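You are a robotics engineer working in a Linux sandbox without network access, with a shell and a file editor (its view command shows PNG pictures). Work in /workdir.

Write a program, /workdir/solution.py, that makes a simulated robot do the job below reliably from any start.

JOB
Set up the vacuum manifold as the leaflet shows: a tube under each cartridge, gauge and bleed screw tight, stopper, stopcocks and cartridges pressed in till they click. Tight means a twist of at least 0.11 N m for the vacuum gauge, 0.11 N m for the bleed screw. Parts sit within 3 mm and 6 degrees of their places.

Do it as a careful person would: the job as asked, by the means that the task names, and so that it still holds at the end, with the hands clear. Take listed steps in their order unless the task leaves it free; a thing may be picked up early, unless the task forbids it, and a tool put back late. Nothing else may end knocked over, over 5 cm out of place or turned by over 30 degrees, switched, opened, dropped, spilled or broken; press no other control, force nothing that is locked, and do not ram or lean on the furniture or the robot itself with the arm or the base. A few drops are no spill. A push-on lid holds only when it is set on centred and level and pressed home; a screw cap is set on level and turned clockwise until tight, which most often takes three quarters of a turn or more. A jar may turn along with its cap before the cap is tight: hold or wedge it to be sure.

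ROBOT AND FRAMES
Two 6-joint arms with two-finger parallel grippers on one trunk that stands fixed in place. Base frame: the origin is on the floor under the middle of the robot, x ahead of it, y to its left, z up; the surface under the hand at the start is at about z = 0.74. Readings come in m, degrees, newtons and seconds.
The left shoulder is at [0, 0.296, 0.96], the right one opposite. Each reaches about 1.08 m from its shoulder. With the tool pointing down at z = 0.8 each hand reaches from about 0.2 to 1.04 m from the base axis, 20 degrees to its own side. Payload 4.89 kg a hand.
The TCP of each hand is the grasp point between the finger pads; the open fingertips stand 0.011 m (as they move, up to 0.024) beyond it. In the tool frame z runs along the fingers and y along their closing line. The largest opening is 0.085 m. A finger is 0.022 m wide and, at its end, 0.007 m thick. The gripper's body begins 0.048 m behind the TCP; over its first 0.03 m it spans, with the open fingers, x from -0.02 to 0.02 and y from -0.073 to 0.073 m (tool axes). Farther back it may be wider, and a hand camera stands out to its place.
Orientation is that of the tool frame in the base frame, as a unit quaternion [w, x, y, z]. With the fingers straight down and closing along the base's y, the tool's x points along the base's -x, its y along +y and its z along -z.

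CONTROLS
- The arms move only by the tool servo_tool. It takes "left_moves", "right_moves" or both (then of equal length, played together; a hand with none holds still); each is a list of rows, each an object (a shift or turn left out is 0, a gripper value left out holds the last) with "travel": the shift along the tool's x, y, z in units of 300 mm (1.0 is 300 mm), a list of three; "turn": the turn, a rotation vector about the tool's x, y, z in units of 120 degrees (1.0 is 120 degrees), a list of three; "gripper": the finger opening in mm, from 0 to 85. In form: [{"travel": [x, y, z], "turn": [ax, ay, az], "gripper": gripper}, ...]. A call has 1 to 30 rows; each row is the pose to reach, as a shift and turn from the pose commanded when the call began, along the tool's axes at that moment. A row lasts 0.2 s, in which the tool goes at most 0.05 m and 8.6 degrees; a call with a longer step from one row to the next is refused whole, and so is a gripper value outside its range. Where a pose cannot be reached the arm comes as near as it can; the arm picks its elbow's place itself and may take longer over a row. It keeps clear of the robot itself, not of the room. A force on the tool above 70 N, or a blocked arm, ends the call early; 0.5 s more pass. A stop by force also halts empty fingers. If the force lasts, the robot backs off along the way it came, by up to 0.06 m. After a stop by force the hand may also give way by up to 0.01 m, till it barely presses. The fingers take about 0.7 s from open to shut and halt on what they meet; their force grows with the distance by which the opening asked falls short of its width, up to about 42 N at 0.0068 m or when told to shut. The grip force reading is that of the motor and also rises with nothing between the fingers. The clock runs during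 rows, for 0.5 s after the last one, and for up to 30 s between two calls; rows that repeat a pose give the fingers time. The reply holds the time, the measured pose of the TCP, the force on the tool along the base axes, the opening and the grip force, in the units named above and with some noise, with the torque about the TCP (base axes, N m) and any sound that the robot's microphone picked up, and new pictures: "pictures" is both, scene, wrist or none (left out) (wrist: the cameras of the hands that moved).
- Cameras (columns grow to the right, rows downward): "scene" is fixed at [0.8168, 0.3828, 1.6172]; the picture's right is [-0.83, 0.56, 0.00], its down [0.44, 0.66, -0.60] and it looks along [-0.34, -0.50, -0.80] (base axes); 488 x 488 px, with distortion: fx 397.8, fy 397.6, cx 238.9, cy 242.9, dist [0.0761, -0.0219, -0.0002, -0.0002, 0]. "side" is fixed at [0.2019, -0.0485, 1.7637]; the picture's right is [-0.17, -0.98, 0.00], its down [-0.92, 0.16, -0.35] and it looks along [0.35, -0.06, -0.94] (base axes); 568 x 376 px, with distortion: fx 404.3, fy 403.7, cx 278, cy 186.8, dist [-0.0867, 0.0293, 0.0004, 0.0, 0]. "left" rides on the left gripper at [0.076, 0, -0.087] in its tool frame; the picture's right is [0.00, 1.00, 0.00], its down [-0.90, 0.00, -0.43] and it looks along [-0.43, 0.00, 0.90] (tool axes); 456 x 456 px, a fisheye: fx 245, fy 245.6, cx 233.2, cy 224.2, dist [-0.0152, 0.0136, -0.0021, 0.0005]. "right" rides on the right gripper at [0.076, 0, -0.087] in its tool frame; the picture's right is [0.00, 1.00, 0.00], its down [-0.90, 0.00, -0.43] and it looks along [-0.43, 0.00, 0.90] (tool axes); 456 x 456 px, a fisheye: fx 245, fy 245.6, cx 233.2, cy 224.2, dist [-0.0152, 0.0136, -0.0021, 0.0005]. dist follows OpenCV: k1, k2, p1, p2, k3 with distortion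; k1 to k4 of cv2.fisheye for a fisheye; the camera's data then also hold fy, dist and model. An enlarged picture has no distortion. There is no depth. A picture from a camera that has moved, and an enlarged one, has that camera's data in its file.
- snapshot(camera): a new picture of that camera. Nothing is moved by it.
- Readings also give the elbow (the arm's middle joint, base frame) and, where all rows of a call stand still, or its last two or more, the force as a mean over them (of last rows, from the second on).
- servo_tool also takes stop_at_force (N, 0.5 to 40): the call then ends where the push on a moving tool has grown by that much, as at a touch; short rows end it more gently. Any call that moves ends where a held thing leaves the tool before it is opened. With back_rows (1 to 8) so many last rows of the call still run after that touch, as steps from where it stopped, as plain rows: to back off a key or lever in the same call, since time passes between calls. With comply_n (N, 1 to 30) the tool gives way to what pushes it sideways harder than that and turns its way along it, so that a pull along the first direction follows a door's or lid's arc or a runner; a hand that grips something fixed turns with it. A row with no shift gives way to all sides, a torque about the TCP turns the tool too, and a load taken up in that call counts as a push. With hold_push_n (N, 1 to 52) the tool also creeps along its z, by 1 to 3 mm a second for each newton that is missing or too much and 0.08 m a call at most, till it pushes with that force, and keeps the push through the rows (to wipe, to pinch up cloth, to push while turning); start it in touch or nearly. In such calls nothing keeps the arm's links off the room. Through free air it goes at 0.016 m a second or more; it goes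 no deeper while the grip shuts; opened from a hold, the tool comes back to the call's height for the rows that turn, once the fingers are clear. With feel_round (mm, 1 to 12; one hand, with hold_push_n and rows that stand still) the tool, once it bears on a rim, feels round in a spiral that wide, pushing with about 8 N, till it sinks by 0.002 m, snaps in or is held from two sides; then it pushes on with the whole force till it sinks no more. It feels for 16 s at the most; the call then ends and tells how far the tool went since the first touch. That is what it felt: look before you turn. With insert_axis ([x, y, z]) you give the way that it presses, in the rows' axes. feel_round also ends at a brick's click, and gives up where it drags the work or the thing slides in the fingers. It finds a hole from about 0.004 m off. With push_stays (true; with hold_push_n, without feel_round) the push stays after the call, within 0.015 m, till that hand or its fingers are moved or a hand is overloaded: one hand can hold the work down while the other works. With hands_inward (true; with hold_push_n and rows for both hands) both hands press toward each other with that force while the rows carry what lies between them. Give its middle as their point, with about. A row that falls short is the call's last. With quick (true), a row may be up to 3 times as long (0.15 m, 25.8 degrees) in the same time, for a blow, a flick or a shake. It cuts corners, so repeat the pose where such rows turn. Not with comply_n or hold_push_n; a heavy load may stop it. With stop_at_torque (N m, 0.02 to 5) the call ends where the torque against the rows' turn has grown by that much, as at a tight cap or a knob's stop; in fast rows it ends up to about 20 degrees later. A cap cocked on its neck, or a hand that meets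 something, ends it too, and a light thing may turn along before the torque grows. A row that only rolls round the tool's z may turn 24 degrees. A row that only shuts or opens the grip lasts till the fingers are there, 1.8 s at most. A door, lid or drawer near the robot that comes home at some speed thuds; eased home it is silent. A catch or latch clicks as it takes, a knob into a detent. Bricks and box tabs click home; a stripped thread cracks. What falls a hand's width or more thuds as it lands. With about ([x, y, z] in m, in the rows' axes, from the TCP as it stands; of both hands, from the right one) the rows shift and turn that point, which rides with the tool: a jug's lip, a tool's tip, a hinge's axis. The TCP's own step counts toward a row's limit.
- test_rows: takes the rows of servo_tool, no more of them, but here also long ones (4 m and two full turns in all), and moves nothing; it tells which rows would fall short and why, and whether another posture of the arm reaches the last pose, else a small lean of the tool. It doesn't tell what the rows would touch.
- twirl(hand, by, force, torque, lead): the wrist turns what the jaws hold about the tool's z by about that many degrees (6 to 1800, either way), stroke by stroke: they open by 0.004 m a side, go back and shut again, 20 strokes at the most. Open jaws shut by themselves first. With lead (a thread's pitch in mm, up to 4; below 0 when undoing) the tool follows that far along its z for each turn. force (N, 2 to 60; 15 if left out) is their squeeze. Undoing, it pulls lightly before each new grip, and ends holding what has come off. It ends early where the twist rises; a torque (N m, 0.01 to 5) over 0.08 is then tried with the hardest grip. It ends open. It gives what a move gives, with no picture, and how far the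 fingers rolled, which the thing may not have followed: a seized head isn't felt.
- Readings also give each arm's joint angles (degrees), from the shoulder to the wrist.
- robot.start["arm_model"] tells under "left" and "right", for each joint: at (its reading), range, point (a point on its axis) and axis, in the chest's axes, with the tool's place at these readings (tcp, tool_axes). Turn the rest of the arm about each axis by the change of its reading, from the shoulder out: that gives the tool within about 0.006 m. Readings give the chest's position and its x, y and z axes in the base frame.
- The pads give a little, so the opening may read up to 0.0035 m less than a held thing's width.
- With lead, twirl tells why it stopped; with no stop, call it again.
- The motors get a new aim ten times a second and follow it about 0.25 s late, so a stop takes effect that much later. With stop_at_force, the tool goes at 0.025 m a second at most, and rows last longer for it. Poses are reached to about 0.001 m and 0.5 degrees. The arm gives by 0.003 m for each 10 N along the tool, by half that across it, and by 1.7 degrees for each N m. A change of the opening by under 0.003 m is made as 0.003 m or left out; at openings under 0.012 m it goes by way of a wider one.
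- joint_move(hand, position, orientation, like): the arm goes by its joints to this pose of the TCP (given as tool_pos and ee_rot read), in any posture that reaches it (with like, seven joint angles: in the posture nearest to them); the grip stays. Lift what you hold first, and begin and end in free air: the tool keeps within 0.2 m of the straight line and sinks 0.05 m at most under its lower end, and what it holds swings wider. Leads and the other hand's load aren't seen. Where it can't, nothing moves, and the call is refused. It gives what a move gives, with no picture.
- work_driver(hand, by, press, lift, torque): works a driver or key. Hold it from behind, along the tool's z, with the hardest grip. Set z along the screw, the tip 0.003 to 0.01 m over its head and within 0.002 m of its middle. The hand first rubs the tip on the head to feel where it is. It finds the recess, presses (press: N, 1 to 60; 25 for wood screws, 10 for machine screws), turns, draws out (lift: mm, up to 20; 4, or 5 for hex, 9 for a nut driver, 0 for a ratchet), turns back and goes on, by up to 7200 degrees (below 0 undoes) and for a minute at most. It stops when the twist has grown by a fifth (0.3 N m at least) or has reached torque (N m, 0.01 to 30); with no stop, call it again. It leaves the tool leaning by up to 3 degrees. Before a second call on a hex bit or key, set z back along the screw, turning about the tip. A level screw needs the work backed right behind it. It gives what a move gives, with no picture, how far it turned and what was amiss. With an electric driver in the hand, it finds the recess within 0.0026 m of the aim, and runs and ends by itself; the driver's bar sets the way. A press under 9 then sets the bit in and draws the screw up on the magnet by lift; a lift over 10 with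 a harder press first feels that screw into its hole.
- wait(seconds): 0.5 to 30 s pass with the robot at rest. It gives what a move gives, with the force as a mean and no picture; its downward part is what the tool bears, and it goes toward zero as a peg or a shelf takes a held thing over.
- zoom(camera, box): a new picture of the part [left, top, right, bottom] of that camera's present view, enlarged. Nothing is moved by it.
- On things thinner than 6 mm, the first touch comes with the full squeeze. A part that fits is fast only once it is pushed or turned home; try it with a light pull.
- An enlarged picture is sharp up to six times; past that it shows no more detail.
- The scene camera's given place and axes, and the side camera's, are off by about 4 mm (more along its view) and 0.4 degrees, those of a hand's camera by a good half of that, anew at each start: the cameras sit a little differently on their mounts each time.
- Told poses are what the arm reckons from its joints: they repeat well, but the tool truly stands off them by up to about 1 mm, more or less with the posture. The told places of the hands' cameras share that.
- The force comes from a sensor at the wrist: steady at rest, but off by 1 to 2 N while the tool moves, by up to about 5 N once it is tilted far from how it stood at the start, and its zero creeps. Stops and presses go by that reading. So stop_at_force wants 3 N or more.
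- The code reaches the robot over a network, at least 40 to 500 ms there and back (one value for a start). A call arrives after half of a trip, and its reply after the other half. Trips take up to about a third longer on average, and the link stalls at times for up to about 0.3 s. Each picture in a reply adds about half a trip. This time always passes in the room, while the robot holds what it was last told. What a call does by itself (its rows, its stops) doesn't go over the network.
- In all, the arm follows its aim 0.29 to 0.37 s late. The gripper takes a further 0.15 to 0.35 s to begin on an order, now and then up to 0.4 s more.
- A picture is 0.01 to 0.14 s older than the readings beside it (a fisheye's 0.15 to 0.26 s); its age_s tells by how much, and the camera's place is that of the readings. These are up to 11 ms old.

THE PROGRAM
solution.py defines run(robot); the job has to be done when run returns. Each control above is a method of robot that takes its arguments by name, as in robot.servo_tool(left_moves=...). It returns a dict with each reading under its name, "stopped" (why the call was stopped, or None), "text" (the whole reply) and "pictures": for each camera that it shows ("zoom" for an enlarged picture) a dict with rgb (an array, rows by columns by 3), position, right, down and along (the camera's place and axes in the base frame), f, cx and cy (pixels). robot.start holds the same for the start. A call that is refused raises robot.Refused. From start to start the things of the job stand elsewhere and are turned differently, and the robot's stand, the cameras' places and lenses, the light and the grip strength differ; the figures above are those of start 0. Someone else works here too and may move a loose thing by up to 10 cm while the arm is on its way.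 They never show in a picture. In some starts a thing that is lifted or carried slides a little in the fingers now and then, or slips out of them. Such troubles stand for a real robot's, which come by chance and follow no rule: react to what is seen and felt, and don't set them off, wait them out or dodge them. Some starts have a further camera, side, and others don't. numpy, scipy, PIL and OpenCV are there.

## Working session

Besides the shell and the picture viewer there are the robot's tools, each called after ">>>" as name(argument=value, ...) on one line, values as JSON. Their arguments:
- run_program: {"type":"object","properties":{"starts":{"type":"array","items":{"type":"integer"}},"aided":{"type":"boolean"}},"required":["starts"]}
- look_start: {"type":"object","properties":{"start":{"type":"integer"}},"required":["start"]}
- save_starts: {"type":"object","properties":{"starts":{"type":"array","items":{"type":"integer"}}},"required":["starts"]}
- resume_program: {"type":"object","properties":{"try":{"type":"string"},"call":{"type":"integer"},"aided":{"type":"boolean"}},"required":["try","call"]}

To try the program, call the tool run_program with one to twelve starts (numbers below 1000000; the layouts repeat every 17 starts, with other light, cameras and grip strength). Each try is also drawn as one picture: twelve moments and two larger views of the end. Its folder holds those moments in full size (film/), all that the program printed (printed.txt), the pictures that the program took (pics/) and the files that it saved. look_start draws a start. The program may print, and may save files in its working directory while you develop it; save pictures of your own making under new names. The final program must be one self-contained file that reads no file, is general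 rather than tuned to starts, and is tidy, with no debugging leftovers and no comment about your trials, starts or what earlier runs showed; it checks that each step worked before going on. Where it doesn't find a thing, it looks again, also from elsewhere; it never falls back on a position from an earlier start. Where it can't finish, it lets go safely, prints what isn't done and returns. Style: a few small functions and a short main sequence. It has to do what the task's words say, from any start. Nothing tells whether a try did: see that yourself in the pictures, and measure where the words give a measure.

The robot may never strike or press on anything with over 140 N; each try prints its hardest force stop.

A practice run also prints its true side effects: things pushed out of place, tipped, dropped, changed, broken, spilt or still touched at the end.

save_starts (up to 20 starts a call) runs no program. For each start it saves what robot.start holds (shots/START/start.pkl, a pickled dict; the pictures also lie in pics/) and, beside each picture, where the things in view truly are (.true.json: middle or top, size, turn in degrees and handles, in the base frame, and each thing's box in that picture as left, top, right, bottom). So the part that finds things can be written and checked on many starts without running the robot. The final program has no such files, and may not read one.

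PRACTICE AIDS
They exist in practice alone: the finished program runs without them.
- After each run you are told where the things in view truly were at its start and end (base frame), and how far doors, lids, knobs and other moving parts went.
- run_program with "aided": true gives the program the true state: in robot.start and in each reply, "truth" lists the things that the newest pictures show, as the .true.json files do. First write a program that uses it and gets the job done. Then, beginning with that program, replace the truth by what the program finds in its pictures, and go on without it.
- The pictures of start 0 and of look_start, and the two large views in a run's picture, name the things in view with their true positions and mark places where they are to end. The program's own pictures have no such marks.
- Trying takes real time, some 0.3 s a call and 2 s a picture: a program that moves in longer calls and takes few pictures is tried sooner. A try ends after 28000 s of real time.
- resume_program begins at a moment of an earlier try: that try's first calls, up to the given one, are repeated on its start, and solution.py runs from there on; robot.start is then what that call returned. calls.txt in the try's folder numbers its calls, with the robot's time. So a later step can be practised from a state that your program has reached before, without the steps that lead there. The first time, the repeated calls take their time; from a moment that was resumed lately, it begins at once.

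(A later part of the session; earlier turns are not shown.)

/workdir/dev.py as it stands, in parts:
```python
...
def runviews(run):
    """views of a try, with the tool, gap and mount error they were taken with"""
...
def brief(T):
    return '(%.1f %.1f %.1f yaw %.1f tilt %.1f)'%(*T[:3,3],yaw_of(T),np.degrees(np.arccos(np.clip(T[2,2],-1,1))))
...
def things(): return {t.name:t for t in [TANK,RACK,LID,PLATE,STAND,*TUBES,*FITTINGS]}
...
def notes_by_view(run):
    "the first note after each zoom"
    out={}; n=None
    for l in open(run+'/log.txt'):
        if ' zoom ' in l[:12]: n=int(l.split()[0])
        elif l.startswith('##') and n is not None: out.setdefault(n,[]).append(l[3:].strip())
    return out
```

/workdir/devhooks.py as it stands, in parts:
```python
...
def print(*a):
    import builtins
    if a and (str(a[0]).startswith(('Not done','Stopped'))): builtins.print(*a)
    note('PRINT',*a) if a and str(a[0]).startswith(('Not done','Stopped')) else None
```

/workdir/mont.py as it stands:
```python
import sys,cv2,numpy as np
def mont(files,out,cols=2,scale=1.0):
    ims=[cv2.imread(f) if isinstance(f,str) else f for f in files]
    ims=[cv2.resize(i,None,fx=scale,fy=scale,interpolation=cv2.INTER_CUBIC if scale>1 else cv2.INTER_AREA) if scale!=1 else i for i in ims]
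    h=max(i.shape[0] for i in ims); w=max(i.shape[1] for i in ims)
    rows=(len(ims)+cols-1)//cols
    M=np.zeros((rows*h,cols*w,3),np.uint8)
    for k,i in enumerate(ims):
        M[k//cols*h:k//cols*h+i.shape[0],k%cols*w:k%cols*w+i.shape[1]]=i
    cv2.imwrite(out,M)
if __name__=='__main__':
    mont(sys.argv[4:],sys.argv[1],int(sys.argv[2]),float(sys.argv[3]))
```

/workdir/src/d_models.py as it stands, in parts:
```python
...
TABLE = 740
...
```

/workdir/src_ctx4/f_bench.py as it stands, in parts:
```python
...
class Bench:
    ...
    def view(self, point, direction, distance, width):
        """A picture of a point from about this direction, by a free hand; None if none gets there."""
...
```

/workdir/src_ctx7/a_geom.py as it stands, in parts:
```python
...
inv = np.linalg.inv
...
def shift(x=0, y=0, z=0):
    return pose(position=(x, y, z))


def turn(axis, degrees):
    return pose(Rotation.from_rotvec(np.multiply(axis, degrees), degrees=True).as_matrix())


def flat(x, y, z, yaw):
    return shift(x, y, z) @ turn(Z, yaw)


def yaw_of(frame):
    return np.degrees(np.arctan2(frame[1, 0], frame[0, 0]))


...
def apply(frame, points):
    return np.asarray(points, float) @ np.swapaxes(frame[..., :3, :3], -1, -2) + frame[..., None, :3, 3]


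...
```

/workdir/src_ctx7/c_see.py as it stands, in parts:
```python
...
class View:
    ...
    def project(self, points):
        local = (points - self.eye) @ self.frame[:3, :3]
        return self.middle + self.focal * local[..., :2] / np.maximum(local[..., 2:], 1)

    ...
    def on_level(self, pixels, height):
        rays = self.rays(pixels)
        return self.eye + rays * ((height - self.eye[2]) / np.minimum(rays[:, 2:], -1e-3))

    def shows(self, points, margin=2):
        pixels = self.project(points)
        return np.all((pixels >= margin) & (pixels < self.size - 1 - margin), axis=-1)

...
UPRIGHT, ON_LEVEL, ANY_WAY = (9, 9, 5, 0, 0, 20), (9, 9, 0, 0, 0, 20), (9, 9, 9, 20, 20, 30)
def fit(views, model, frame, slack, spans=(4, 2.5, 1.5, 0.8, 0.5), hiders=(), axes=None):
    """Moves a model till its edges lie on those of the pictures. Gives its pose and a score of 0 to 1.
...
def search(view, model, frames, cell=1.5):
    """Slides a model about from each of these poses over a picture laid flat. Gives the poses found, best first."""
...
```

```bash
cd /workdir && cat src/h_work.py
```

```text
# ---------------------------------------------------------------- measuring from close by

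def glance(hand, thing, frame):
    width = thing.length + 50 if isinstance(thing, Part) else 150
    return [hand.look(spot(frame, *point), width) for point in thing.glances]


def look_twice(hand, thing, frame, solids):
    """Pictures of a thing from where the hand is and, for a small part, from beside that too."""
    views = glance(hand, thing, frame)
    for aside in ((0, 50), (0, -50), (0, 30), (0, -30), (-40, 0), (30, 0)) if isinstance(thing, Part) else ():
        second = hand.aim @ shift(*aside, -15)
        if hand.arm_fits(second, solids) and gripper_room(second, hand.gap, solids) > 8:
            hand.line(second)
            return views + glance(hand, thing, frame)
    return views


def guesses(view, thing, frame):
    """Yields lists of poses to fit a loose thing from, the likely ones first; each has a slack and a bonus."""
    if isinstance(thing, Fixture):
        yield [(frame, UPRIGHT, 0.05)] + [(frame, ANY_WAY, 0)] * bool(tilt_of(frame) > 0.1)
    elif thing in TUBES and tilt_of(frame) < 10:
        yield [(frame, (3, 3, 1, 1, 1, 0), 0)]
    else:
        lowest = apply(frame, skin(thing.solids))[:, 2].min()
        _, fresh = sight_part(view, thing, view.on_level(view.project(middle_of(thing, frame)), lowest)[0])
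        fresh = frame if fresh is None else fresh
        yield [(guess, *leeway) for guess in (frame, fresh) for leeway in ((ANY_WAY, 0), (UPRIGHT, 0.03))]
        pixel, level = view.project(middle_of(thing, fresh)), TABLE if lowest < TABLE + 8 else lowest
        resting = [spin @ shift(*-thing.middle) for spin, at_rest in attitudes(thing) if at_rest]
        yield [(shift(z=STEM[2]) @ frame, ANY_WAY, 0)] + [
            (shift(*view.on_level(pixel, level - apply(rest, skin(thing.solids))[:, 2].min())[0]) @ rest, RESTING, 0)
            for rest in resting]


def measure(bench, hand, thing):
    """Measures a loose thing from close by. If it is not there, it is forgotten."""
    views = look_twice(hand, thing, bench.at[thing], bench.solids())
    hiders = bench.hiders(other for other in (PLATE, STAND, RACK, LID) if isinstance(thing, Part))
    fits = []
    for tries in guesses(views[0], thing, bench.at[thing]):
        fits += [(*fit(views, thing, guess, slack, hiders=hiders, axes=shift(*middle_of(thing, guess))), bonus)
                 for guess, slack, bonus in tries]
        frame, score, _ = max(fits, key=lambda item: item[1] + item[2])
        if score > thing.sure + 0.07:
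            break
    note('measure', thing.name, float(score), len(fits), brief(frame), 'was', brief(bench.at[thing]))  # DEV
    show(views, thing, frame)  # DEV
    if score < thing.sure:
        bench.forget(thing, max(0.05, 0.3 - 0.6 * score))
        raise Trouble(f"the {thing.name} is not where it was")
    bench.at[thing] = frame


def fit_held(views, hand, slack, hiders=()):
    """Fits what a hand holds, which may have slid, spun or swung about the pads. Gives the score.

    The slack counts along the closing line, across that and along the thing's z.
    """
    thing, frame = hand.thing, hand.tool @ hand.held
    pivot = spot(hand.tool, z=fingertip(hand.gap) - 8)
    if isinstance(thing, Part):
        pivot = spot(frame, z=np.clip(spot(inv(frame), *pivot)[2], 4, thing.length - 4))
    axes = frame_along(frame[:3, 2], hand.tool[:3, 1], pivot)
    fits = [fit(views, thing, frame, slack, (2.5, 1.5, 0.8, 0.5), hiders, axes)]
    for swing, slide, spin in itertools.product(range(-36, 37, 12), (0, -4, 4, -9), (0, -18, 18) if thing in STOPCOCKS else (0,)):
        moved = axes @ turn(X, swing) @ flat(0, 0, slide, spin)
        rival, score = fit(views, thing, moved @ inv(axes) @ frame, np.maximum(slack, (0, 0, 4, 12, 1, 1)), hiders=hiders, axes=moved)
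        fits.append((rival, score - 0.07 - 0.002 * angle_between(rival, frame)))
    best, score = max(fits, key=lambda item: item[1])
    note('held' if hand is views[0].hand else 'offered', thing.name, float(fits[0][1]), float(score), delta(axes, frame, best), 'gap', float(hand.gap))  # DEV
    show(views, thing, best)  # DEV
    if score > 0.33:
        hand.held = inv(hand.tool) @ best
        if tilt_of(inv(frame) @ best) > 9:
            raise Trouble(f"the {thing.name} has swung in the fingers")
    return score


def measure_carrier(bench, hand, carrier):
    """Measures the tank, rack or lid from where the hand is, and finds it anew if it has been moved."""
    frame = bench.at[carrier]
    views = glance(hand, carrier, frame)
    hiders = placed(hand.load, hand.tool) + bench.hiders(thing for thing in bench.seated if isinstance(thing, Part))
    frame, score = fit(views, carrier, frame, UPRIGHT, (6, 4, 2.5, 1.5, 0.8, 0.5), hiders)
    note('carrier', carrier.name, float(score), brief(frame), delta(frame, bench.at[carrier], frame))  # DEV
    show(views, carrier, frame)  # DEV
    if score < carrier.sure:
        find_fixtures(bench, [LID if carrier is LID else TANK], frame[:3, 3], near=True)
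        raise Trouble(f"the {carrier.name} is not where it was")
    bench.update(carrier, frame)


# ---------------------------------------------------------------- taking, passing and laying down

def close_on(bench, hand, thing, frame, grasp):
    """Brings the open fingers round a thing and shuts them."""
    goal = frame @ grasp.pose
    hand.line(goal @ shift(z=-HOVER), gap=grasp.opening)
    hand.line(goal @ shift(z=-8), step=5, rest=0, stop_at_force=8)
    if apart(hand.tool, goal) < 11:
        hand.line(goal, step=2, stop_at_force=6)
    if apart(hand.tool, goal) < 2.5 and max(grasp.width - 4, 0.3) < hand.grip(0) < grasp.width + 2.5:
        hand.thing, hand.grasp, hand.held, hand.tries = thing, grasp, inv(hand.tool) @ frame, 0
        return
    bench.misses.append(goal)
    hand.grip(grasp.opening)
    hand.line(goal @ shift(z=-HOVER))
    raise Trouble(f"the fingers did not close on the {thing.name}")


def let_go(hand):
    hand.thing = None
    hand.grip(hand.grasp.opening)
    hand.line(hand.aim @ shift(z=-65), step=14)


def push(bench, part, hand, tool, move):
    """Shoves a part along the table with the shut fingertips, and finds it again."""
    bench.go(hand, tool @ shift(z=-HOVER), 0)
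    if not hand.line(tool, step=3, stop_at_force=5)["stopped"]:
        hand.line(shift(*move * 1.1) @ tool, step=4, stop_at_force=7)
    bench.lost[part] = shift(*(hand.tool - tool)[:2, 3]) @ bench.at.pop(part)
    hand.line(hand.aim @ shift(z=-HOVER), step=10)
    bench.misses.clear()
    find(bench, part)


def misses_near(bench, thing):
    return sum(norm(miss[:3, 3] - middle_of(thing, bench.at[thing])) < 60 for miss in bench.misses)


def take(bench, thing):
    """Finds a thing, measures it from where the fingers set out and grips it. Gives the hand."""
    if thing not in bench.at or thing in FITTINGS and misses_near(bench, thing):
        find(bench, thing)
    looker = looked = None
    for _ in range(7):
        hand, grasp = choose_grasp(bench, thing)
        hemmed_in = not hand or misses_near(bench, thing) > 2
        plan = hemmed_in and looker and isinstance(thing, Part) and choose_push(bench, thing)
        if plan:
            push(bench, thing, *plan)
            looker = None
        elif not hand:
            looker = bench.face(middle_of(thing, bench.at[thing]), -Z, 170 if isinstance(thing, Part) else 230)
            if looker:
                looked = looker.tool
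                measure(bench, looker, thing)
        else:
            goal = bench.at[thing] @ grasp.pose
            hover = goal @ shift(z=-HOVER)
            if hand is looker and apart(hover, looked) < 15 and angle_between(hover, looked) < 20:
                close_on(bench, hand, thing, bench.at[thing], grasp)
                del bench.at[thing]
                bench.in_stand = [tube for tube in bench.in_stand if tube is not thing]
                return hand
            try:
                bench.go(hand, hover, grasp.opening + 10)
            except Trouble:
                bench.misses.append(goal)
                raise
            measure(bench, hand, thing)
            looker, looked = hand, hover
    raise Trouble(f"no grasp reaches the {thing.name}")


def lift(hand):
    hand.line(shift(z=45 if hand.thing in TUBES else 14) @ hand.aim, step=6, rest=0)
    hand.line(hand.aim @ shift(z=-HOVER), step=15)


def hand_over(bench, giver):
    """Passes a part to the other hand, which takes it from its top end. Gives that hand."""
    part, taker = giver.thing, giver.other
    plan = meeting(bench, giver, part, giver.held, giver.grasp.width, 0.1)
    if not plan:
        set_down(bench, giver)
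        raise Trouble(f"the {part.name} can't be passed as it is held")
    grasp, frame = plan
    if apart(giver.tool @ giver.held, frame) > 3:
        bench.go(giver, frame @ inv(giver.held))
    taker.travel(frame @ grasp.pose @ shift(z=-max(HOVER, part.length - 15)), bench.solids(), grasp.opening + 10)
    fingers = placed(gripper(round(giver.gap)), giver.tool)
    views = look_twice(taker, part, frame, bench.solids() + fingers)
    if fit_held(views, giver, (3, 3, 3, 2.5, 0.8, 12 * bool(part.fin)), fingers) < part.sure - 0.08:
        raise Trouble(f"the {part.name} is not seen in the other hand")
    close_on(bench, taker, part, giver.tool @ giver.held, grasp)
    let_go(giver)
    return taker


def set_down(bench, hand):
    """Lays what the hand holds on a free part of the table, if it can be where both hands reach well."""
    thing, solids = hand.thing, bench.solids()
    now, points = hand.tool @ hand.held, skin(thing.solids)
    lying = isinstance(thing, Part) and abs(now[2, 2]) < 0.9
    axis = now[:3, 2] * (1, 1, 0) if lying else Z * (1 if isinstance(thing, Fixture) else now[2, 2])
    level = frame_along(axis, now[:3, 0]) @ shift(*-thing.middle)
    level = shift(z=TABLE - apply(level, points)[:, 2].min()) @ level
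    places = [bench.at[PLATE][:3, 3] * (1, 1, 0) + (x, y, 0) for x in range(-250, 150, 40) for y in range(0, 500, 40)]
    places.sort(key=lambda place: abs(place[1] + 40) + abs(place[0] - 470) / 2)
    for margin, place, yaw in itertools.product((45, 20, 8), places, (0, 45, -45, 90, -90, 135, -135)):
        frame = shift(*place) @ turn(Z, yaw) @ level
        goal = frame @ inv(hand.held)
        if (clearance(apply(frame, points), solids[1:]) > margin and hand.arm_fits(goal, solids)
                and gripper_room(goal, hand.grasp.opening, solids[1:]) > margin / 2):
            bench.go(hand, shift(z=40) @ goal)
            hand.line(shift(z=-3) @ goal, step=2, stop_at_force=4)
            bench.at[thing] = frame
            return let_go(hand)
    raise Trouble(f"there is no room to lay the {thing.name} down")


# ---------------------------------------------------------------- seating

PROBES = [(0, 0), (2, 0), (-2, 0), (0, 2), (0, -2), (2, 2), (-2, -2), (2, -2), (-2, 2)]


def carry_to_seat(bench, hand):
    """Carries a thing over its seat and measures both. Gives the tool's pose with the thing seated."""
    thing, carrier, up = hand.thing, hand.thing.seat.carrier, shift(z=hand.thing.seat.rise)
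    goal = placement(bench, hand, thing, hand.held, hand.grasp.opening)
    if goal is None:
        set_down(bench, hand)
        raise Trouble(f"the {thing.name} can't be seated as it is held")
    yaw = inv(bench.seat_of(thing)) @ goal @ hand.held
    if carrier is TANK:
        eye = spot(inv(bench.at[TANK]) @ up @ goal @ CAMERA)
        bench.go(hand, shift(*bench.at[TANK][:3, 1] * ((-76 if thing is RACK else -160) - eye[1]) + 15 * Z) @ up @ goal)
        measure_carrier(bench, hand, carrier)
        hand.line(up @ bench.seat_of(thing) @ yaw @ inv(hand.held))
    else:
        bench.go(hand, up @ goal)
        measure_carrier(bench, hand, carrier)
    slack = (0.3, 0.2 if isinstance(thing, Part) else 1, 3, 0.3, 0.5, 10 if thing in STOPCOCKS else 0.5)
    fit_held(glance(hand, thing, hand.tool @ hand.held), hand, slack)
    goal = bench.seat_of(thing) @ yaw @ inv(hand.held)
    hand.line(shift(z=-7) @ up @ goal)
    return goal


def nearest_seat(bench, thing, frame):
    seats = [bench.seat_of(thing) @ turn(Z, yaw) for yaw in thing.seat.yaws]
    seat = min(seats, key=lambda seat: angle_between(seat, frame))
    return seat @ turn(Z, yaw_of(inv(seat) @ frame)) if thing.seat.yaws is ROUND else seat


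def goal_in_place(bench, hand):
    """The tool's pose with its part seated if that already stands in its hole, else None."""
    frame = hand.tool @ hand.held
    seat = nearest_seat(bench, hand.thing, frame)
    aside, above = norm((frame - seat)[:2, 3]), (frame - seat)[2, 3]
    if isinstance(hand.thing, Part) and aside < 5 and abs(above) < (14 if hand.thing in SCREWS else 7) and tilt_of(frame) < 10:
        return shift(*(frame - seat)[:2, 3]) @ seat @ inv(hand.held)
    return None


def height_over(hand, goal):
    return hand.tool[2, 3] - goal[2, 3]


def touch(hand, goal, force=5):
    """Lowers what a hand holds toward the goal till it touches. Gives its height over the goal."""
    if height_over(hand, goal) > 30:
        hand.line(shift(z=8) @ goal, step=5, rest=0, stop_at_force=6)
    if height_over(hand, goal) < 30:
        hand.line(shift(z=-5) @ goal, step=1.5, stop_at_force=force)
    note('touch', hand.thing and hand.thing.name, float(height_over(hand, goal)))  # DEV
    return height_over(hand, goal)


def give_up(hand, goal):
    hand.line(shift(z=hand.thing.seat.rise - height_over(hand, goal)) @ hand.tool, step=8)
    raise Trouble(f"the {hand.thing.name} caught on its way in")


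def probe(bench, hand, goal, enters):
    """Tries whether a thing enters at the goal; where it meets a rim, it tries beside. Gives the goal as found."""
    axes = bench.at[hand.thing.seat.carrier][:3, :2]
    for count, aside in enumerate(PROBES):
        tried = shift(*axes @ aside) @ goal
        if count:
            over = shift(z=height_over(hand, goal) + 4) @ tried
            hand.servo([shift(z=4) @ hand.tool] * 3 + [over] * 3)
        if enters(hand, tried):
            return tried
    return give_up(hand, goal)


def drops_in(hand, goal):
    return touch(hand, goal) < 4.5


def sinks_in(hand, goal):
    """Whether a stem finds its hole at the goal, where it sinks under a push."""
    height = touch(hand, goal, 6)
    if height < 12:
        hand.press(18)
        note('pressed', hand.thing.name, 18, float(height_over(hand, goal)), "snap" in hand.heard)  # DEV
    return "snap" in hand.heard or height_over(hand, goal) < max(4, min(height - 1.5, 6.5))


def feel_in(hand, goal, enough):
    """Lowers a stem or thread into the lid; if that stays over this height, it feels round. Gives its height."""
    if enough < touch(hand, goal) < 13:
        hand.press(10, feel_round=4)
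        note('felt', hand.thing.name, float(height_over(hand, goal)), delta(goal, goal, hand.tool))  # DEV
    return height_over(hand, goal)


def nose_in(bench, hand, goal):
    """Feeds the rack through the tank's mouth: the far end first, swung from side to side till it is in."""
    near = spot(inv(hand.held))[0]
    side = np.sign(near)

    def dipped(height, back=0, swing=0):
        return (goal @ hand.held @ shift(near + side * back, 0, RIM - 9 + height) @ turn(Z, swing) @ turn(Y, -3.5 * side)
                @ shift(-near) @ inv(hand.held))

    hand.line(dipped(20, 3.5), rest=1)
    hand.servo([dipped(max(20 - 1.5 * row, 5), 3.5, 1.2 * np.sin(row * np.pi / 5)) for row in range(1, 31)])
    hand.line(dipped(5))
    goal = probe(bench, hand, dipped(-10), drops_in) @ inv(dipped(-10)) @ goal
    hand.line(shift(z=RIM - 32) @ goal, step=3, rest=1)
    return goal


def release(bench, hand, goal):
    bench.at[hand.thing] = goal @ hand.held
    let_go(hand)


def check_seated(bench, hand, thing):
    """Looks how a thing sits after the hand has let it go."""
    views = glance(hand, thing, bench.at[thing])
    slack = (4, 4, 2, 2, 2, 4) if isinstance(thing, Fixture) else (1, 1, 1, 0.5, 0.5, 10)
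    frame, score = fit(views, thing, bench.at[thing], slack)
    seat = nearest_seat(bench, thing, frame)
    note('seated', thing.name, float(score), delta(seat, seat, frame))  # DEV
    show(views, thing, frame)  # DEV
    bench.at[thing] = frame
    if score < thing.sure - 0.1 or apart(frame, seat) > 7 or angle_between(frame, seat) > 3:
        raise Trouble(f"the {thing.name} does not sit right")


def set_in(bench, hand, goal):
    """Stands a tube in its hole."""
    release(bench, hand, probe(bench, hand, goal, drops_in))


def lay_in(bench, hand, goal):
    """Lays the rack into the tank or the lid onto it, and presses it down."""
    thing = hand.thing
    goal = probe(bench, hand, nose_in(bench, hand, goal) if thing is RACK else goal, drops_in)
    hand.press(20 if thing is LID else 8)
    release(bench, hand, goal)
    check_seated(bench, hand, thing)
    frame = bench.at[thing]
    bench.at[thing] = flat(*frame[:3, 3], yaw_of(frame) + 180 * (frame[:3, 0] @ bench.at[TANK][:3, 0] < 0))


def screw_in(bench, hand, goal):
    """Sets a thread into its boss and turns it till it is tight."""
    part = hand.thing
    if feel_in(hand, goal, 7.8) > 11:
        give_up(hand, goal)
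    bench.at[part], hand.thing = hand.tool @ hand.held, None
    if tilt_of(hand.tool) < 175:
        hand.grip(hand.grasp.opening)
        hand.line(upright_over(part, bench.at[part], hand.tool), step=5, stop_at_force=6)
    replies = (hand.call("twirl", hand=hand.name, by=1440, force=25, torque=TIGHT, lead=1.5) for _ in range(4))
    ending = next((reply["stopped"] for reply in replies if reply["stopped"]), "")
    note('twirled', part.name, ending[:50], float(height_over(hand, goal)))  # DEV
    let_go(hand)
    if "rose to the torque" not in ending:
        raise Trouble(f"the {part.name} is not tight")
    bench.at[part] = bench.seat_of(part)
    check_seated(bench, hand, part)


def press_top(hand, part, frame):
    """Presses a part that stands in its hole down with the shut fingertips."""
    home = frame_along(-Z, hand.tool[:3, 0], spot(frame, z=part.length + fingertip(0)))
    hand.line(shift(z=16) @ home, gap=0)
    height = touch(hand, home)
    if -4 < height < 8:
        hand.press(35)
        height = height_over(hand, home)
    note('pressed top', part.name, float(height), "snap" in hand.heard)  # DEV
    hand.line(shift(z=50) @ home, step=10)
    if not -4 < height < 2:
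        raise Trouble(f"the {part.name} did not click")


def click_in(bench, hand, goal):
    """Feeds a stem into its port and presses till it clicks: by the grip or, if that slides, on its top."""
    part, hand.heard = hand.thing, ""
    if part in CARTRIDGES:
        goal = probe(bench, hand, goal, sinks_in)
    elif feel_in(hand, goal, 4) > 4:
        give_up(hand, goal)
    for force in (18, 26):
        if "snap" not in hand.heard:
            hand.press(force)
            note('pressed', part.name, force, float(height_over(hand, goal)), "snap" in hand.heard)  # DEV
    release(bench, hand, goal)
    if "snap" not in hand.heard or "pop" in hand.heard:
        press_top(hand, part, bench.at[part])
    check_seated(bench, hand, part)


def install(bench, thing, fasten):
    """Gets one thing from wherever it is into its seat, or to where it can be taken better."""
    hand, goal = next((hand for hand in bench.hands if hand.thing), None), None
    if not hand:
        hand = take(bench, thing)
        goal = goal_in_place(bench, hand)
        if goal is None:
            lift(hand)
        else:
            hand.line(shift(z=height_over(hand, goal)) @ goal)
    hand.tries += 1
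    if goal is None:
        if hand.grasp.use == "shift" or hand.tries > 3:
            set_down(bench, hand)
            return
        hand = hand_over(bench, hand) if hand.grasp.use == "pass" else hand
        goal = carry_to_seat(bench, hand)
    fasten(bench, hand, goal)
    bench.seated.append(thing)
    if isinstance(thing, Part):
        bench.at[thing] = bench.seat_of(thing)
```

```bash
cd /workdir && cat dev.py | head -120; cat devhooks.py; ls runs | tail -30
```

```text
import glob,json,pickle,time,sys
import numpy as np, cv2
from mont import mont
np.set_printoptions(precision=2,suppress=True,linewidth=170)
def keep(*a): pass
def trace(*a): pass
def note(*a): pass
for f in sorted(glob.glob('/workdir/src/[a-y]_*.py')): exec(compile(open(f).read(),f,'exec'))
class FakeHand:
    def __init__(s): s.eye=CAMERA[:3,3]; s.tool=np.eye(4); s.gap=85; s.load=[]
def loadview(path,hand=None):
    path=path.replace('.png','').replace('.json','')
    c=json.load(open(path+'.json')); c['rgb']=cv2.imread(path+'.png')[:,:,::-1].copy()
    if hand is None: hand=FakeHand(); hand.tool=shift(*(np.array(c['position'])*1000-CAMERA[:3,3]))
    v=View(c,hand,(c['position'][2]*1000-745)/max(.3,-c['along'][2])); v.raw=c['rgb']; return v
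def draw(v,items,scale=1.0,gamma=0.7):
    im=np.ascontiguousarray((255*(v.raw[:,:,::-1]/255.)**gamma).astype(np.uint8))
    im=cv2.resize(im,None,fx=scale,fy=scale,interpolation=cv2.INTER_CUBIC)
    for model,T,*col in items:
        for u in v.project(apply(T,model.edges(v,T)[:,:3])):
            u=(u+.5)*scale-.5
            if np.abs(u).max()<5000: cv2.circle(im,(int(u[0]*16),int(u[1]*16)),12,col[0] if col else (255,0,255),-1,cv2.LINE_AA,4)
    return im
def truth(s):
    out={}
    for f in glob.glob(f'/workdir/shots/{s%17}/pics/*.true.json'):
        for t in json.load(open(f))['things']: out[(t['name'],tuple(t['centre']))]=t
    return list(out.values())
def runviews(run):
    """views of a try, with the tool, gap and mount error they were taken with"""
    out=[]; f=open(run+'/views.pkl','rb'); files=sorted(glob.glob(run+'/pics/*_zoom.png'),key=lambda p:int(p.split('/')[-1].split('_')[0])); recs=[]
    while True:
        try: recs.append(pickle.load(f))
        except EOFError: break
    files=files[-len(recs):] if len(files)>len(recs) else files
    for r,p in zip(recs,files):
        h=FakeHand(); h.name=r['hand']; h.eye=r['eye']; h.tool=r['tool']; h.gap=r['gap']
        v=loadview(p,h); v.tool=r['tool']; v.gap=r['gap']; v.n=r['n']; v.distance=r.get('distance',v.distance); v.other=r['other']; v.path=p; h.tool=v.tool
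        assert np.abs(v.told-r['told']).max()<0.2,(p,r['n'])
        out.append(v)
    return out
def sheet(path,ims,cols):
    h,w=ims[0].shape[:2]; rows=-(-len(ims)//cols); out=np.zeros((rows*h,cols*w,3),np.uint8)
    for i,im in enumerate(ims): out[i//cols*h:i//cols*h+h,i%cols*w:i%cols*w+w]=im
    cv2.imwrite(path,out)
def brief(T):
    return '(%.1f %.1f %.1f yaw %.1f tilt %.1f)'%(*T[:3,3],yaw_of(T),np.degrees(np.arccos(np.clip(T[2,2],-1,1))))
class FakeRobot:
    def __init__(s,start): s.start=pickle.load(open(f'/workdir/shots/{start%17}/start.pkl','rb'))
def fakebench(start=0):
    b=Bench(FakeRobot(start))
    for h in b.hands: h.tool=h.park.copy()
    return b
def things(): return {t.name:t for t in [TANK,RACK,LID,PLATE,STAND,*TUBES,*FITTINGS]}
def loadstate(path,start=0):
    st=pickle.load(open(path,'rb')); T=things(); b=fakebench(start)
    b.at={T[n]:f for n,f in st['at'].items()}; b.seated=[T[n] for n in st['seated']]; b.room=surroundings(b.at[PLATE]); return b
def delta(axes,a,b):
    d=inv(axes)@b@inv(a)@axes
    return 'd[%.1f %.1f %.1f | %.1f %.1f %.1f]'%(*d[:3,3],*Rotation.from_matrix(d[:3,:3]).as_rotvec(degrees=True))
def show(*a): pass
def runfits(run):
    F=[]; f=open(run+'/fits.pkl','rb')
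    while True:
        try: F.append(pickle.load(f))
        except EOFError: return F
def notes_by_view(run):
    "the first note after each zoom"
    out={}; n=None
    for l in open(run+'/log.txt'):
        if ' zoom ' in l[:12]: n=int(l.split()[0])
        elif l.startswith('##') and n is not None: out.setdefault(n,[]).append(l[3:].strip())
    return out
import pickle, base64, time, traceback, re
np.set_printoptions(precision=2, suppress=True, linewidth=200)
STATE=None
_S={'t':0,'n':0,'pic':0}
def _log(s):
    with open('log.txt','a') as f: f.write(s+'\n')
def note(*a):
    _log('## '+' '.join(('%.2f'%x if isinstance(x,float) else str(x)) for x in a))
def brief(T):
    return '(%.1f %.1f %.1f yaw %.1f tilt %.1f)'%(*T[:3,3],yaw_of(T),np.degrees(np.arccos(np.clip(T[2,2],-1,1))))
def trace(hand,control,args,reply):
    _S['n']+=1; _S['t']=reply['time_s']
    a={k:(len(v) if k.endswith('_moves') else v) for k,v in args.items()}
    extra=[l for l in reply['text'].split('\n') if not re.match(r'(time_s|left_|right_|chest|left joints allow|right joints allow)',l) and l.strip()]
    _log('%d %.1fs %s %s %s -> %s gap %.1f F%s T%s %s %s'%(_S['n'],reply['time_s'],hand.name[0],control[:5],' '.join('%s=%s'%(k.replace('left_','').replace('right_',''),v) for k,v in a.items()),brief(hand.tool),hand.gap,hand.force.round(1),hand.torque.round(2),reply['stopped'] or '',' | '.join(extra)[:400]))
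def keep(view,picture):
    _S['n']+=1; _S['pic']+=1; view.number=_S['n']
    _log('%d zoom %s f=%.0f'%(_S['n'],view.hand.name[0],view.focal))
    with open('views.pkl','ab') as f: pickle.dump(dict(n=_S['n'],hand=view.hand.name,distance=view.distance,tool=view.hand.tool,gap=view.hand.gap,eye=view.hand.eye,told=view.told,other=(view.hand.other.tool,view.hand.other.gap)),f)
STOP=None
def delta(axes,a,b):
    "b against a in axes"
    d=inv(axes)@b@inv(a)@axes
    return 'd[%.1f %.1f %.1f | %.1f %.1f %.1f]'%(*d[:3,3],*Rotation.from_matrix(d[:3,:3]).as_rotvec(degrees=True))
def show(views,thing,frame):
    with open('fits.pkl','ab') as f: pickle.dump(dict(views=[v.number for v in views],thing=thing.name,frame=frame),f)
def _things(): return {t.name:t for t in [TANK,RACK,LID,PLATE,STAND,*TUBES,*FITTINGS]}
def checkpoint(bench,thing):
    st=dict(n=_S['n'],at={t.name:f for t,f in bench.at.items()},lost={t.name:f for t,f in bench.lost.items()},seated=[t.name for t in bench.seated],mount=[h.eye for h in bench.hands])
    pickle.dump(st,open('state_%s.pkl'%thing.name.replace(' ','_'),'wb'))
    note('=====',thing.name,'call',_S['n'],'t',float(_S['t']))
    if STOP==thing.name: raise Trouble('dev stop')
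def restore(bench):
    if not STATE: return False
    st=pickle.loads(base64.b64decode(STATE)); T=_things(); _S['n']=st['n']+3
    bench.at={T[n]:f for n,f in st['at'].items()}; bench.lost.update({T[n]:f for n,f in st.get('lost',{}).items()})
    bench.seated=[T[n] for n in st['seated']]; bench.in_stand=[t for t in TUBES if t not in bench.seated]
    for h,m in zip(bench.hands,st['mount']): h.eye=m
    bench.room=surroundings(bench.at[PLATE]); return True
_calibrate,_find_everything=calibrate,find_everything
def calibrate(bench):
    if not restore(bench): _calibrate(bench)
def find_everything(bench):
    if not STATE: _find_everything(bench)
def print(*a):
    import builtins
    if a and (str(a[0]).startswith(('Not done','Stopped'))): builtins.print(*a)
    note('PRINT',*a) if a and str(a[0]).startswith(('Not done','Stopped')) else None
021_start0
022_start0
023_start0
023_start1
023_start2
023_start3
023_start4
023_start5
023_start6
023_start7
023_start8
024_start0
025_start0
026_start3
026_start6
027_start0
028_start10
028_start11
028_start12
028_start13
028_start14
028_start15
028_start16
028_start18
028_start19
028_start20
028_start21
028_start9
029_start24
029_start37
```

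```bash
cd /workdir && for k in "sight lid" "measure lid" "seated lid" "held lid" "sight rack" "measure rack" "seated rack" "carrier tank" "sight tank"; do echo "== $k"; for r in runs/02[6-9]_*; do grep -h "$k " $r/log.txt 2>/dev/null | sed -E "s/.*$k ([0-9.\-]+).*/\1/" | awk '$1>0.3' | tr '\n' ' '; echo -n "| "; done; echo; done; echo == carrier lid; for r in runs/02[8-9]_*; do echo -n "$r: "; grep -h "carrier lid " $r/log.txt | sed -E "s/.*carrier lid ([0-9.\-]+).*/\1/" | tr '\n' ' '; echo; done
```

```text
== sight lid
0.81 | 0.88 | | 0.52 0.88 | 0.82 | 0.75 | 0.89 0.38 0.33 0.33 0.32 0.37 0.32 0.37 0.34 0.35 0.31 0.38 0.38 0.32 0.35 0.32 0.38 0.31 0.32 0.35 0.39 0.38 0.34 0.32 0.34 0.37 0.37 0.34 0.32 0.34 0.38 0.37 0.33 0.34 0.32 0.31 0.34 0.38 0.32 0.32 0.34 0.32 0.31 0.35 0.37 0.32 0.34 0.32 0.35 0.37 0.31 0.32 0.34 0.32 0.35 0.38 0.31 0.35 0.32 0.31 0.35 0.37 0.34 0.32 0.35 0.39 0.31 0.31 0.34 | 0.90 | 0.89 | 0.88 0.91 0.36 0.44 0.40 0.45 0.48 0.36 0.35 0.34 | 0.89 | 0.86 | 0.78 | 0.77 | 0.31 0.88 | 0.61 0.75 0.75 0.74 0.72 | 0.73 | 
== measure lid
| | | 0.49 0.88 | 0.90 | 0.86 | 0.86 | 0.89 | 0.90 | 0.89 | 0.91 | 0.89 | 0.89 | 0.90 | | 0.63 | 0.87 | 
== seated lid
| | | 0.90 | 0.88 | 0.88 | 0.89 | 0.89 | 0.90 | 0.89 | 0.90 | 0.89 | 0.89 | 0.89 | | 0.61 | 0.88 | 
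== held lid
| | | 0.81 | 0.78 | 0.78 | 0.83 | 0.88 | 0.85 | 0.83 | 0.81 | 0.82 | 0.84 | 0.80 | | 0.59 | 0.76 | 
== sight rack
0.79 | 0.91 | | 0.90 | 0.84 | 0.85 | 0.88 | 0.92 | 0.88 | 0.90 0.92 | 0.90 | 0.81 | 0.92 | 0.86 | 0.84 | 0.89 | 0.73 | 
== measure rack
0.82 | 0.79 | | 0.80 | 0.78 | 0.81 | 0.74 | 0.83 | 0.76 | 0.84 0.78 | 0.79 | 0.79 | 0.81 | 0.82 | 0.85 0.85 0.85 | 0.83 | 0.78 | 
== seated rack
0.81 | 0.74 | | 0.81 | 0.79 | 0.75 | 0.69 | 0.83 | 0.69 | 0.80 0.78 | 0.82 | 0.72 | 0.79 | 0.79 | | 0.79 | 0.75 | 
== carrier tank
0.65 | 0.55 | | 0.74 0.57 | 0.63 0.47 | 0.52 0.46 | 0.54 0.55 | 0.69 0.48 | 0.71 0.56 | 0.60 0.71 0.72 0.60 | 0.66 0.57 | 0.49 0.51 | 0.50 0.48 | 0.75 0.47 | 0.55 0.54 0.57 0.58 0.56 0.53 0.60 0.57 0.57 | 0.55 0.46 | 0.59 0.51 | 
== sight tank
0.66 | 0.62 | | 0.61 | 0.65 0.58 | 0.61 | 0.67 | 0.54 | 0.67 | 0.70 | 0.50 | 0.57 | 0.51 | 0.62 | 0.69 | 0.66 | 0.64 | 
== carrier lid
runs/028_start10: 0.91 0.91 0.84 0.92 0.87 0.90 0.89 0.84 0.85 0.86 0.84 0.81 0.86 
runs/028_start11: 0.92 0.59 0.91 0.91 0.89 0.88 0.65 0.82 0.84 0.66 0.80 0.79 0.67 0.74 
runs/028_start12: 0.88 0.91 0.80 0.90 0.90 0.91 0.88 0.83 0.81 0.81 0.83 0.78 
runs/028_start13: 0.87 0.87 0.50 0.48 0.22 0.23 0.12 0.11 0.13 0.13 0.13 0.11 0.13 0.12 0.13 
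runs/028_start14: 0.91 0.92 0.70 0.92 0.91 0.92 0.90 0.85 0.86 0.87 0.88 0.85 0.84 
runs/028_start15: 0.88 0.88 0.91 0.91 0.89 0.88 0.82 0.81 0.82 0.85 0.88 0.89 0.83 0.84 
runs/028_start16: 0.82 0.91 0.92 0.91 0.92 0.92 0.26 
runs/028_start18: 0.90 0.89 0.79 0.91 0.91 0.91 0.89 0.84 0.87 0.87 0.85 0.82 
runs/028_start19: 0.84 0.90 0.70 0.90 0.91 0.91 0.90 0.86 0.85 0.84 0.83 0.84 0.76 0.70 
runs/028_start20: 0.89 0.91 0.79 0.91 0.91 0.91 0.87 0.89 0.89 0.88 0.90 0.69 
runs/028_start21: 0.92 0.90 0.83 0.91 0.90 0.91 0.90 0.84 0.84 0.81 0.83 0.84 0.88 
runs/028_start9: 
runs/029_start24: 0.80 0.81 0.81 0.81 0.81 0.80 0.41 0.41 0.41 0.62 0.66 0.49 0.50 0.78 0.78 0.74 0.65 0.55 0.72 0.64 0.69 0.65 0.63 
runs/029_start37: 0.86 0.89 0.80 0.88 0.88 0.88 0.87 0.81 0.80 0.86 0.83 0.81 0.73 
```

```bash
cd /workdir && cp -r src src_ctx8 && cat > t_sight.py <<'EOF'
from dev import *
import re
old=sight_fixture
def new(view, fixture, level):
    def shown(frame):
        return view.shows(apply(frame, fixture.marks[:, :3])).mean()
    centre, middle = shift(*fixture.marks[:, :3].mean(0)), view.on_level(view.middle, level)[0]
    guesses = search(view, fixture, [flat(*middle, yaw) for yaw in range(0, 360, 4)])[:3]
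    guesses += [guesses[0] @ centre @ turn(Z, 180) @ inv(centre)] + [guesses[0] @ shift(x) for x in (-38, -28, 28, 38)]
    best=0,None
    for guess in guesses:
        if shown(guess) > 0.6:
            frame, score = fit([view], fixture, guess, ON_LEVEL, (5, 4, 2.5))
            frame, score = fit([view], fixture, frame, UPRIGHT, (2.5, 1.5, 1))
            frame = flat(*view.on_level(view.project(frame[:3, 3]), level)[0], yaw_of(frame))
            best = max(best, (score, frame), key=lambda item: item[0])
    return best, (shown(best[1]) if best[0] else 0)
for run in sys.argv[1:]:
    V=runviews('runs/'+run); N=notes_by_view('runs/'+run)
    for v in V[:14]:
        for l in N.get(v.n,[]):
            m=re.match(r'sight (lid|rack|tank|tube stand|parts plate) ([0-9.]+)',l)
            if m and float(m[2])>0.4:
                fx=things()[m[1]]
                (s,f),sh=new(v,fx,TABLE)
                if abs(s-float(m[2]))>0.03 or sh<0.9: print(run,v.n,l,'->','%.2f'%s,brief(f),'shown %.2f'%sh)
EOF
time python3 t_sight.py 029_start24 029_start37 028_start10 028_start11 028_start12 028_start13 028_start14 028_start15 028_start16 028_start18 028_start19 028_start20 028_start21 028_start9
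```

```text
029_start24 12 sight lid 0.61 (558.7 -61.0 740.0 yaw -81.7 tilt 0.0) -> 0.86 (554.7 -33.4 740.0 yaw -81.6 tilt 0.0) shown 0.84
029_start24 14 sight tube stand 0.43 (646.6 212.7 740.0 yaw 15.2 tilt 0.0) -> 0.54 (683.4 222.2 740.0 yaw 14.4 tilt 0.0) shown 0.71
028_start10 12 sight lid 0.52 (541.7 -118.0 740.0 yaw -176.7 tilt 0.0) -> 0.55 (541.7 -118.0 740.0 yaw 3.4 tilt 0.0) shown 0.80
real	1m14.764s
user	1m8.550s
sys	0m3.180s
```

```bash
cd /workdir && grep -h "seated lid\|seated rack" runs/02[3-9]_*/log.txt | sort | cut -c1-80; grep -h "## seated" runs/02[89]_*/log.txt | grep -v "lid\|rack" | awk '{ for(i=1;i<=NF;i++) if ($i ~ /^d\[/) {s=$(i-1)}; if (s<0.55) print }' | cut -c1-100
```

```text
## seated lid 0.61 d[-1.8 1.5 0.7 | 0.4 1.8 0.3]
## seated lid 0.88 d[-0.8 0.9 -1.4 | 0.4 -0.1 0.3]
## seated lid 0.88 d[-2.0 1.2 -1.7 | -0.0 -0.2 0.5]
## seated lid 0.88 d[-2.1 1.0 -2.3 | 0.1 0.1 0.4]
## seated lid 0.88 d[0.4 0.8 -0.7 | -0.2 0.0 -0.0]
## seated lid 0.89 d[-0.3 1.2 -1.7 | 0.1 0.1 0.5]
## seated lid 0.89 d[-0.8 0.9 -1.0 | -0.2 0.1 0.4]
## seated lid 0.89 d[-0.8 1.7 -1.7 | 0.0 -0.1 0.5]
## seated lid 0.89 d[-1.5 1.8 -2.8 | -0.1 0.1 0.6]
## seated lid 0.89 d[-1.6 2.0 -1.7 | -0.2 -0.1 0.4]
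## seated lid 0.89 d[-1.9 2.0 -2.5 | -0.2 0.2 0.4]
## seated lid 0.89 d[-2.7 1.4 -2.3 | -0.1 -0.0 0.3]
## seated lid 0.89 d[0.1 1.0 -0.6 | 0.1 -0.1 0.2]
## seated lid 0.89 d[0.2 0.6 -0.8 | 0.0 -0.2 -0.1]
## seated lid 0.89 d[0.3 1.8 -0.7 | -0.1 0.2 0.5]
## seated lid 0.90 d[-0.4 -0.0 -1.3 | 0.2 0.1 0.1]
## seated lid 0.90 d[-2.3 2.3 -3.2 | 0.1 0.2 0.6]
## seated lid 0.90 d[0.4 0.0 -1.4 | 0.3 0.0 -0.2]
## seated lid 0.90 d[0.6 0.3 -0.6 | -0.0 0.2 -0.1]
## seated lid 0.90 d[0.6 0.4 -0.8 | -0.1 -0.0 -0.0]
## seated rack 0.69 d[-0.9 0.9 1.1 | 0.3 0.4 0.4]
## seated rack 0.69 d[-1.1 -2.0 -0.8 | -0.1 0.2 0.1]
## seated rack 0.72 d[-0.8 -0.9 -0.4 | -0.2 0.4 -0.0]
## seated rack 0.74 d[0.9 -0.4 1.1 | 0.1 -0.4 0.5]
## seated rack 0.75 d[0.3 -1.7 -0.7 | -0.4 0.2 0.4]
## seated rack 0.75 d[1.2 -1.1 0.9 | -0.1 -0.0 0.3]
## seated rack 0.77 d[-0.6 -0.5 -0.6 | 0.1 0.5 -0.0]
## seated rack 0.78 d[-2.5 0.1 4.3 | 0.2 -0.7 -0.1]
## seated rack 0.78 d[0.8 1.3 -0.8 | -0.2 -0.2 -0.1]
## seated rack 0.78 d[2.0 -0.5 0.5 | -0.2 -0.5 0.2]
## seated rack 0.79 d[-0.2 1.1 0.5 | -0.1 0.1 0.3]
## seated rack 0.79 d[-1.0 0.8 1.2 | 0.2 0.5 0.4]
## seated rack 0.79 d[0.8 -0.5 0.8 | -0.2 -0.4 0.1]
## seated rack 0.79 d[2.5 0.0 -0.8 | -0.1 -0.1 -0.0]
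## seated rack 0.80 d[-0.0 -0.8 -1.2 | -0.1 0.0 0.1]
## seated rack 0.80 d[-4.3 -0.6 6.2 | 0.1 -0.0 0.0]
## seated rack 0.81 d[-0.2 -0.2 -0.9 | -0.6 0.4 0.1]
## seated rack 0.81 d[-0.5 0.9 0.5 | 0.5 0.1 -0.0]
## seated rack 0.81 d[0.2 0.1 -2.1 | 0.2 -0.2 -0.0]
## seated rack 0.81 d[0.2 0.2 -0.9 | 0.0 0.1 -0.1]
## seated rack 0.81 d[0.5 0.0 -0.9 | 0.3 0.0 -0.2]
## seated rack 0.82 d[-0.1 -0.3 -0.9 | -0.3 0.0 -0.1]
## seated rack 0.83 d[1.0 -0.1 1.5 | 0.1 -0.6 0.2]
## seated yellow cartridge 0.19 d[0.0 1.4 -0.1 | -0.3 -0.1 -0.0]
## seated blue cartridge 0.53 d[2.0 -0.0 0.2 | 0.4 0.2 -0.0]
## seated green cartridge 0.53 d[0.1 1.3 -0.0 | -0.2 0.4 0.0]
## seated gauge 0.36 d[-1.1 -1.1 -0.8 | 0.1 -0.1 0.0]
## seated red cartridge 0.43 d[0.4 1.8 0.5 | 0.2 0.3 -0.0]
## seated yellow cartridge 0.41 d[-0.6 3.3 -0.5 | 0.2 0.3 -0.0]
```

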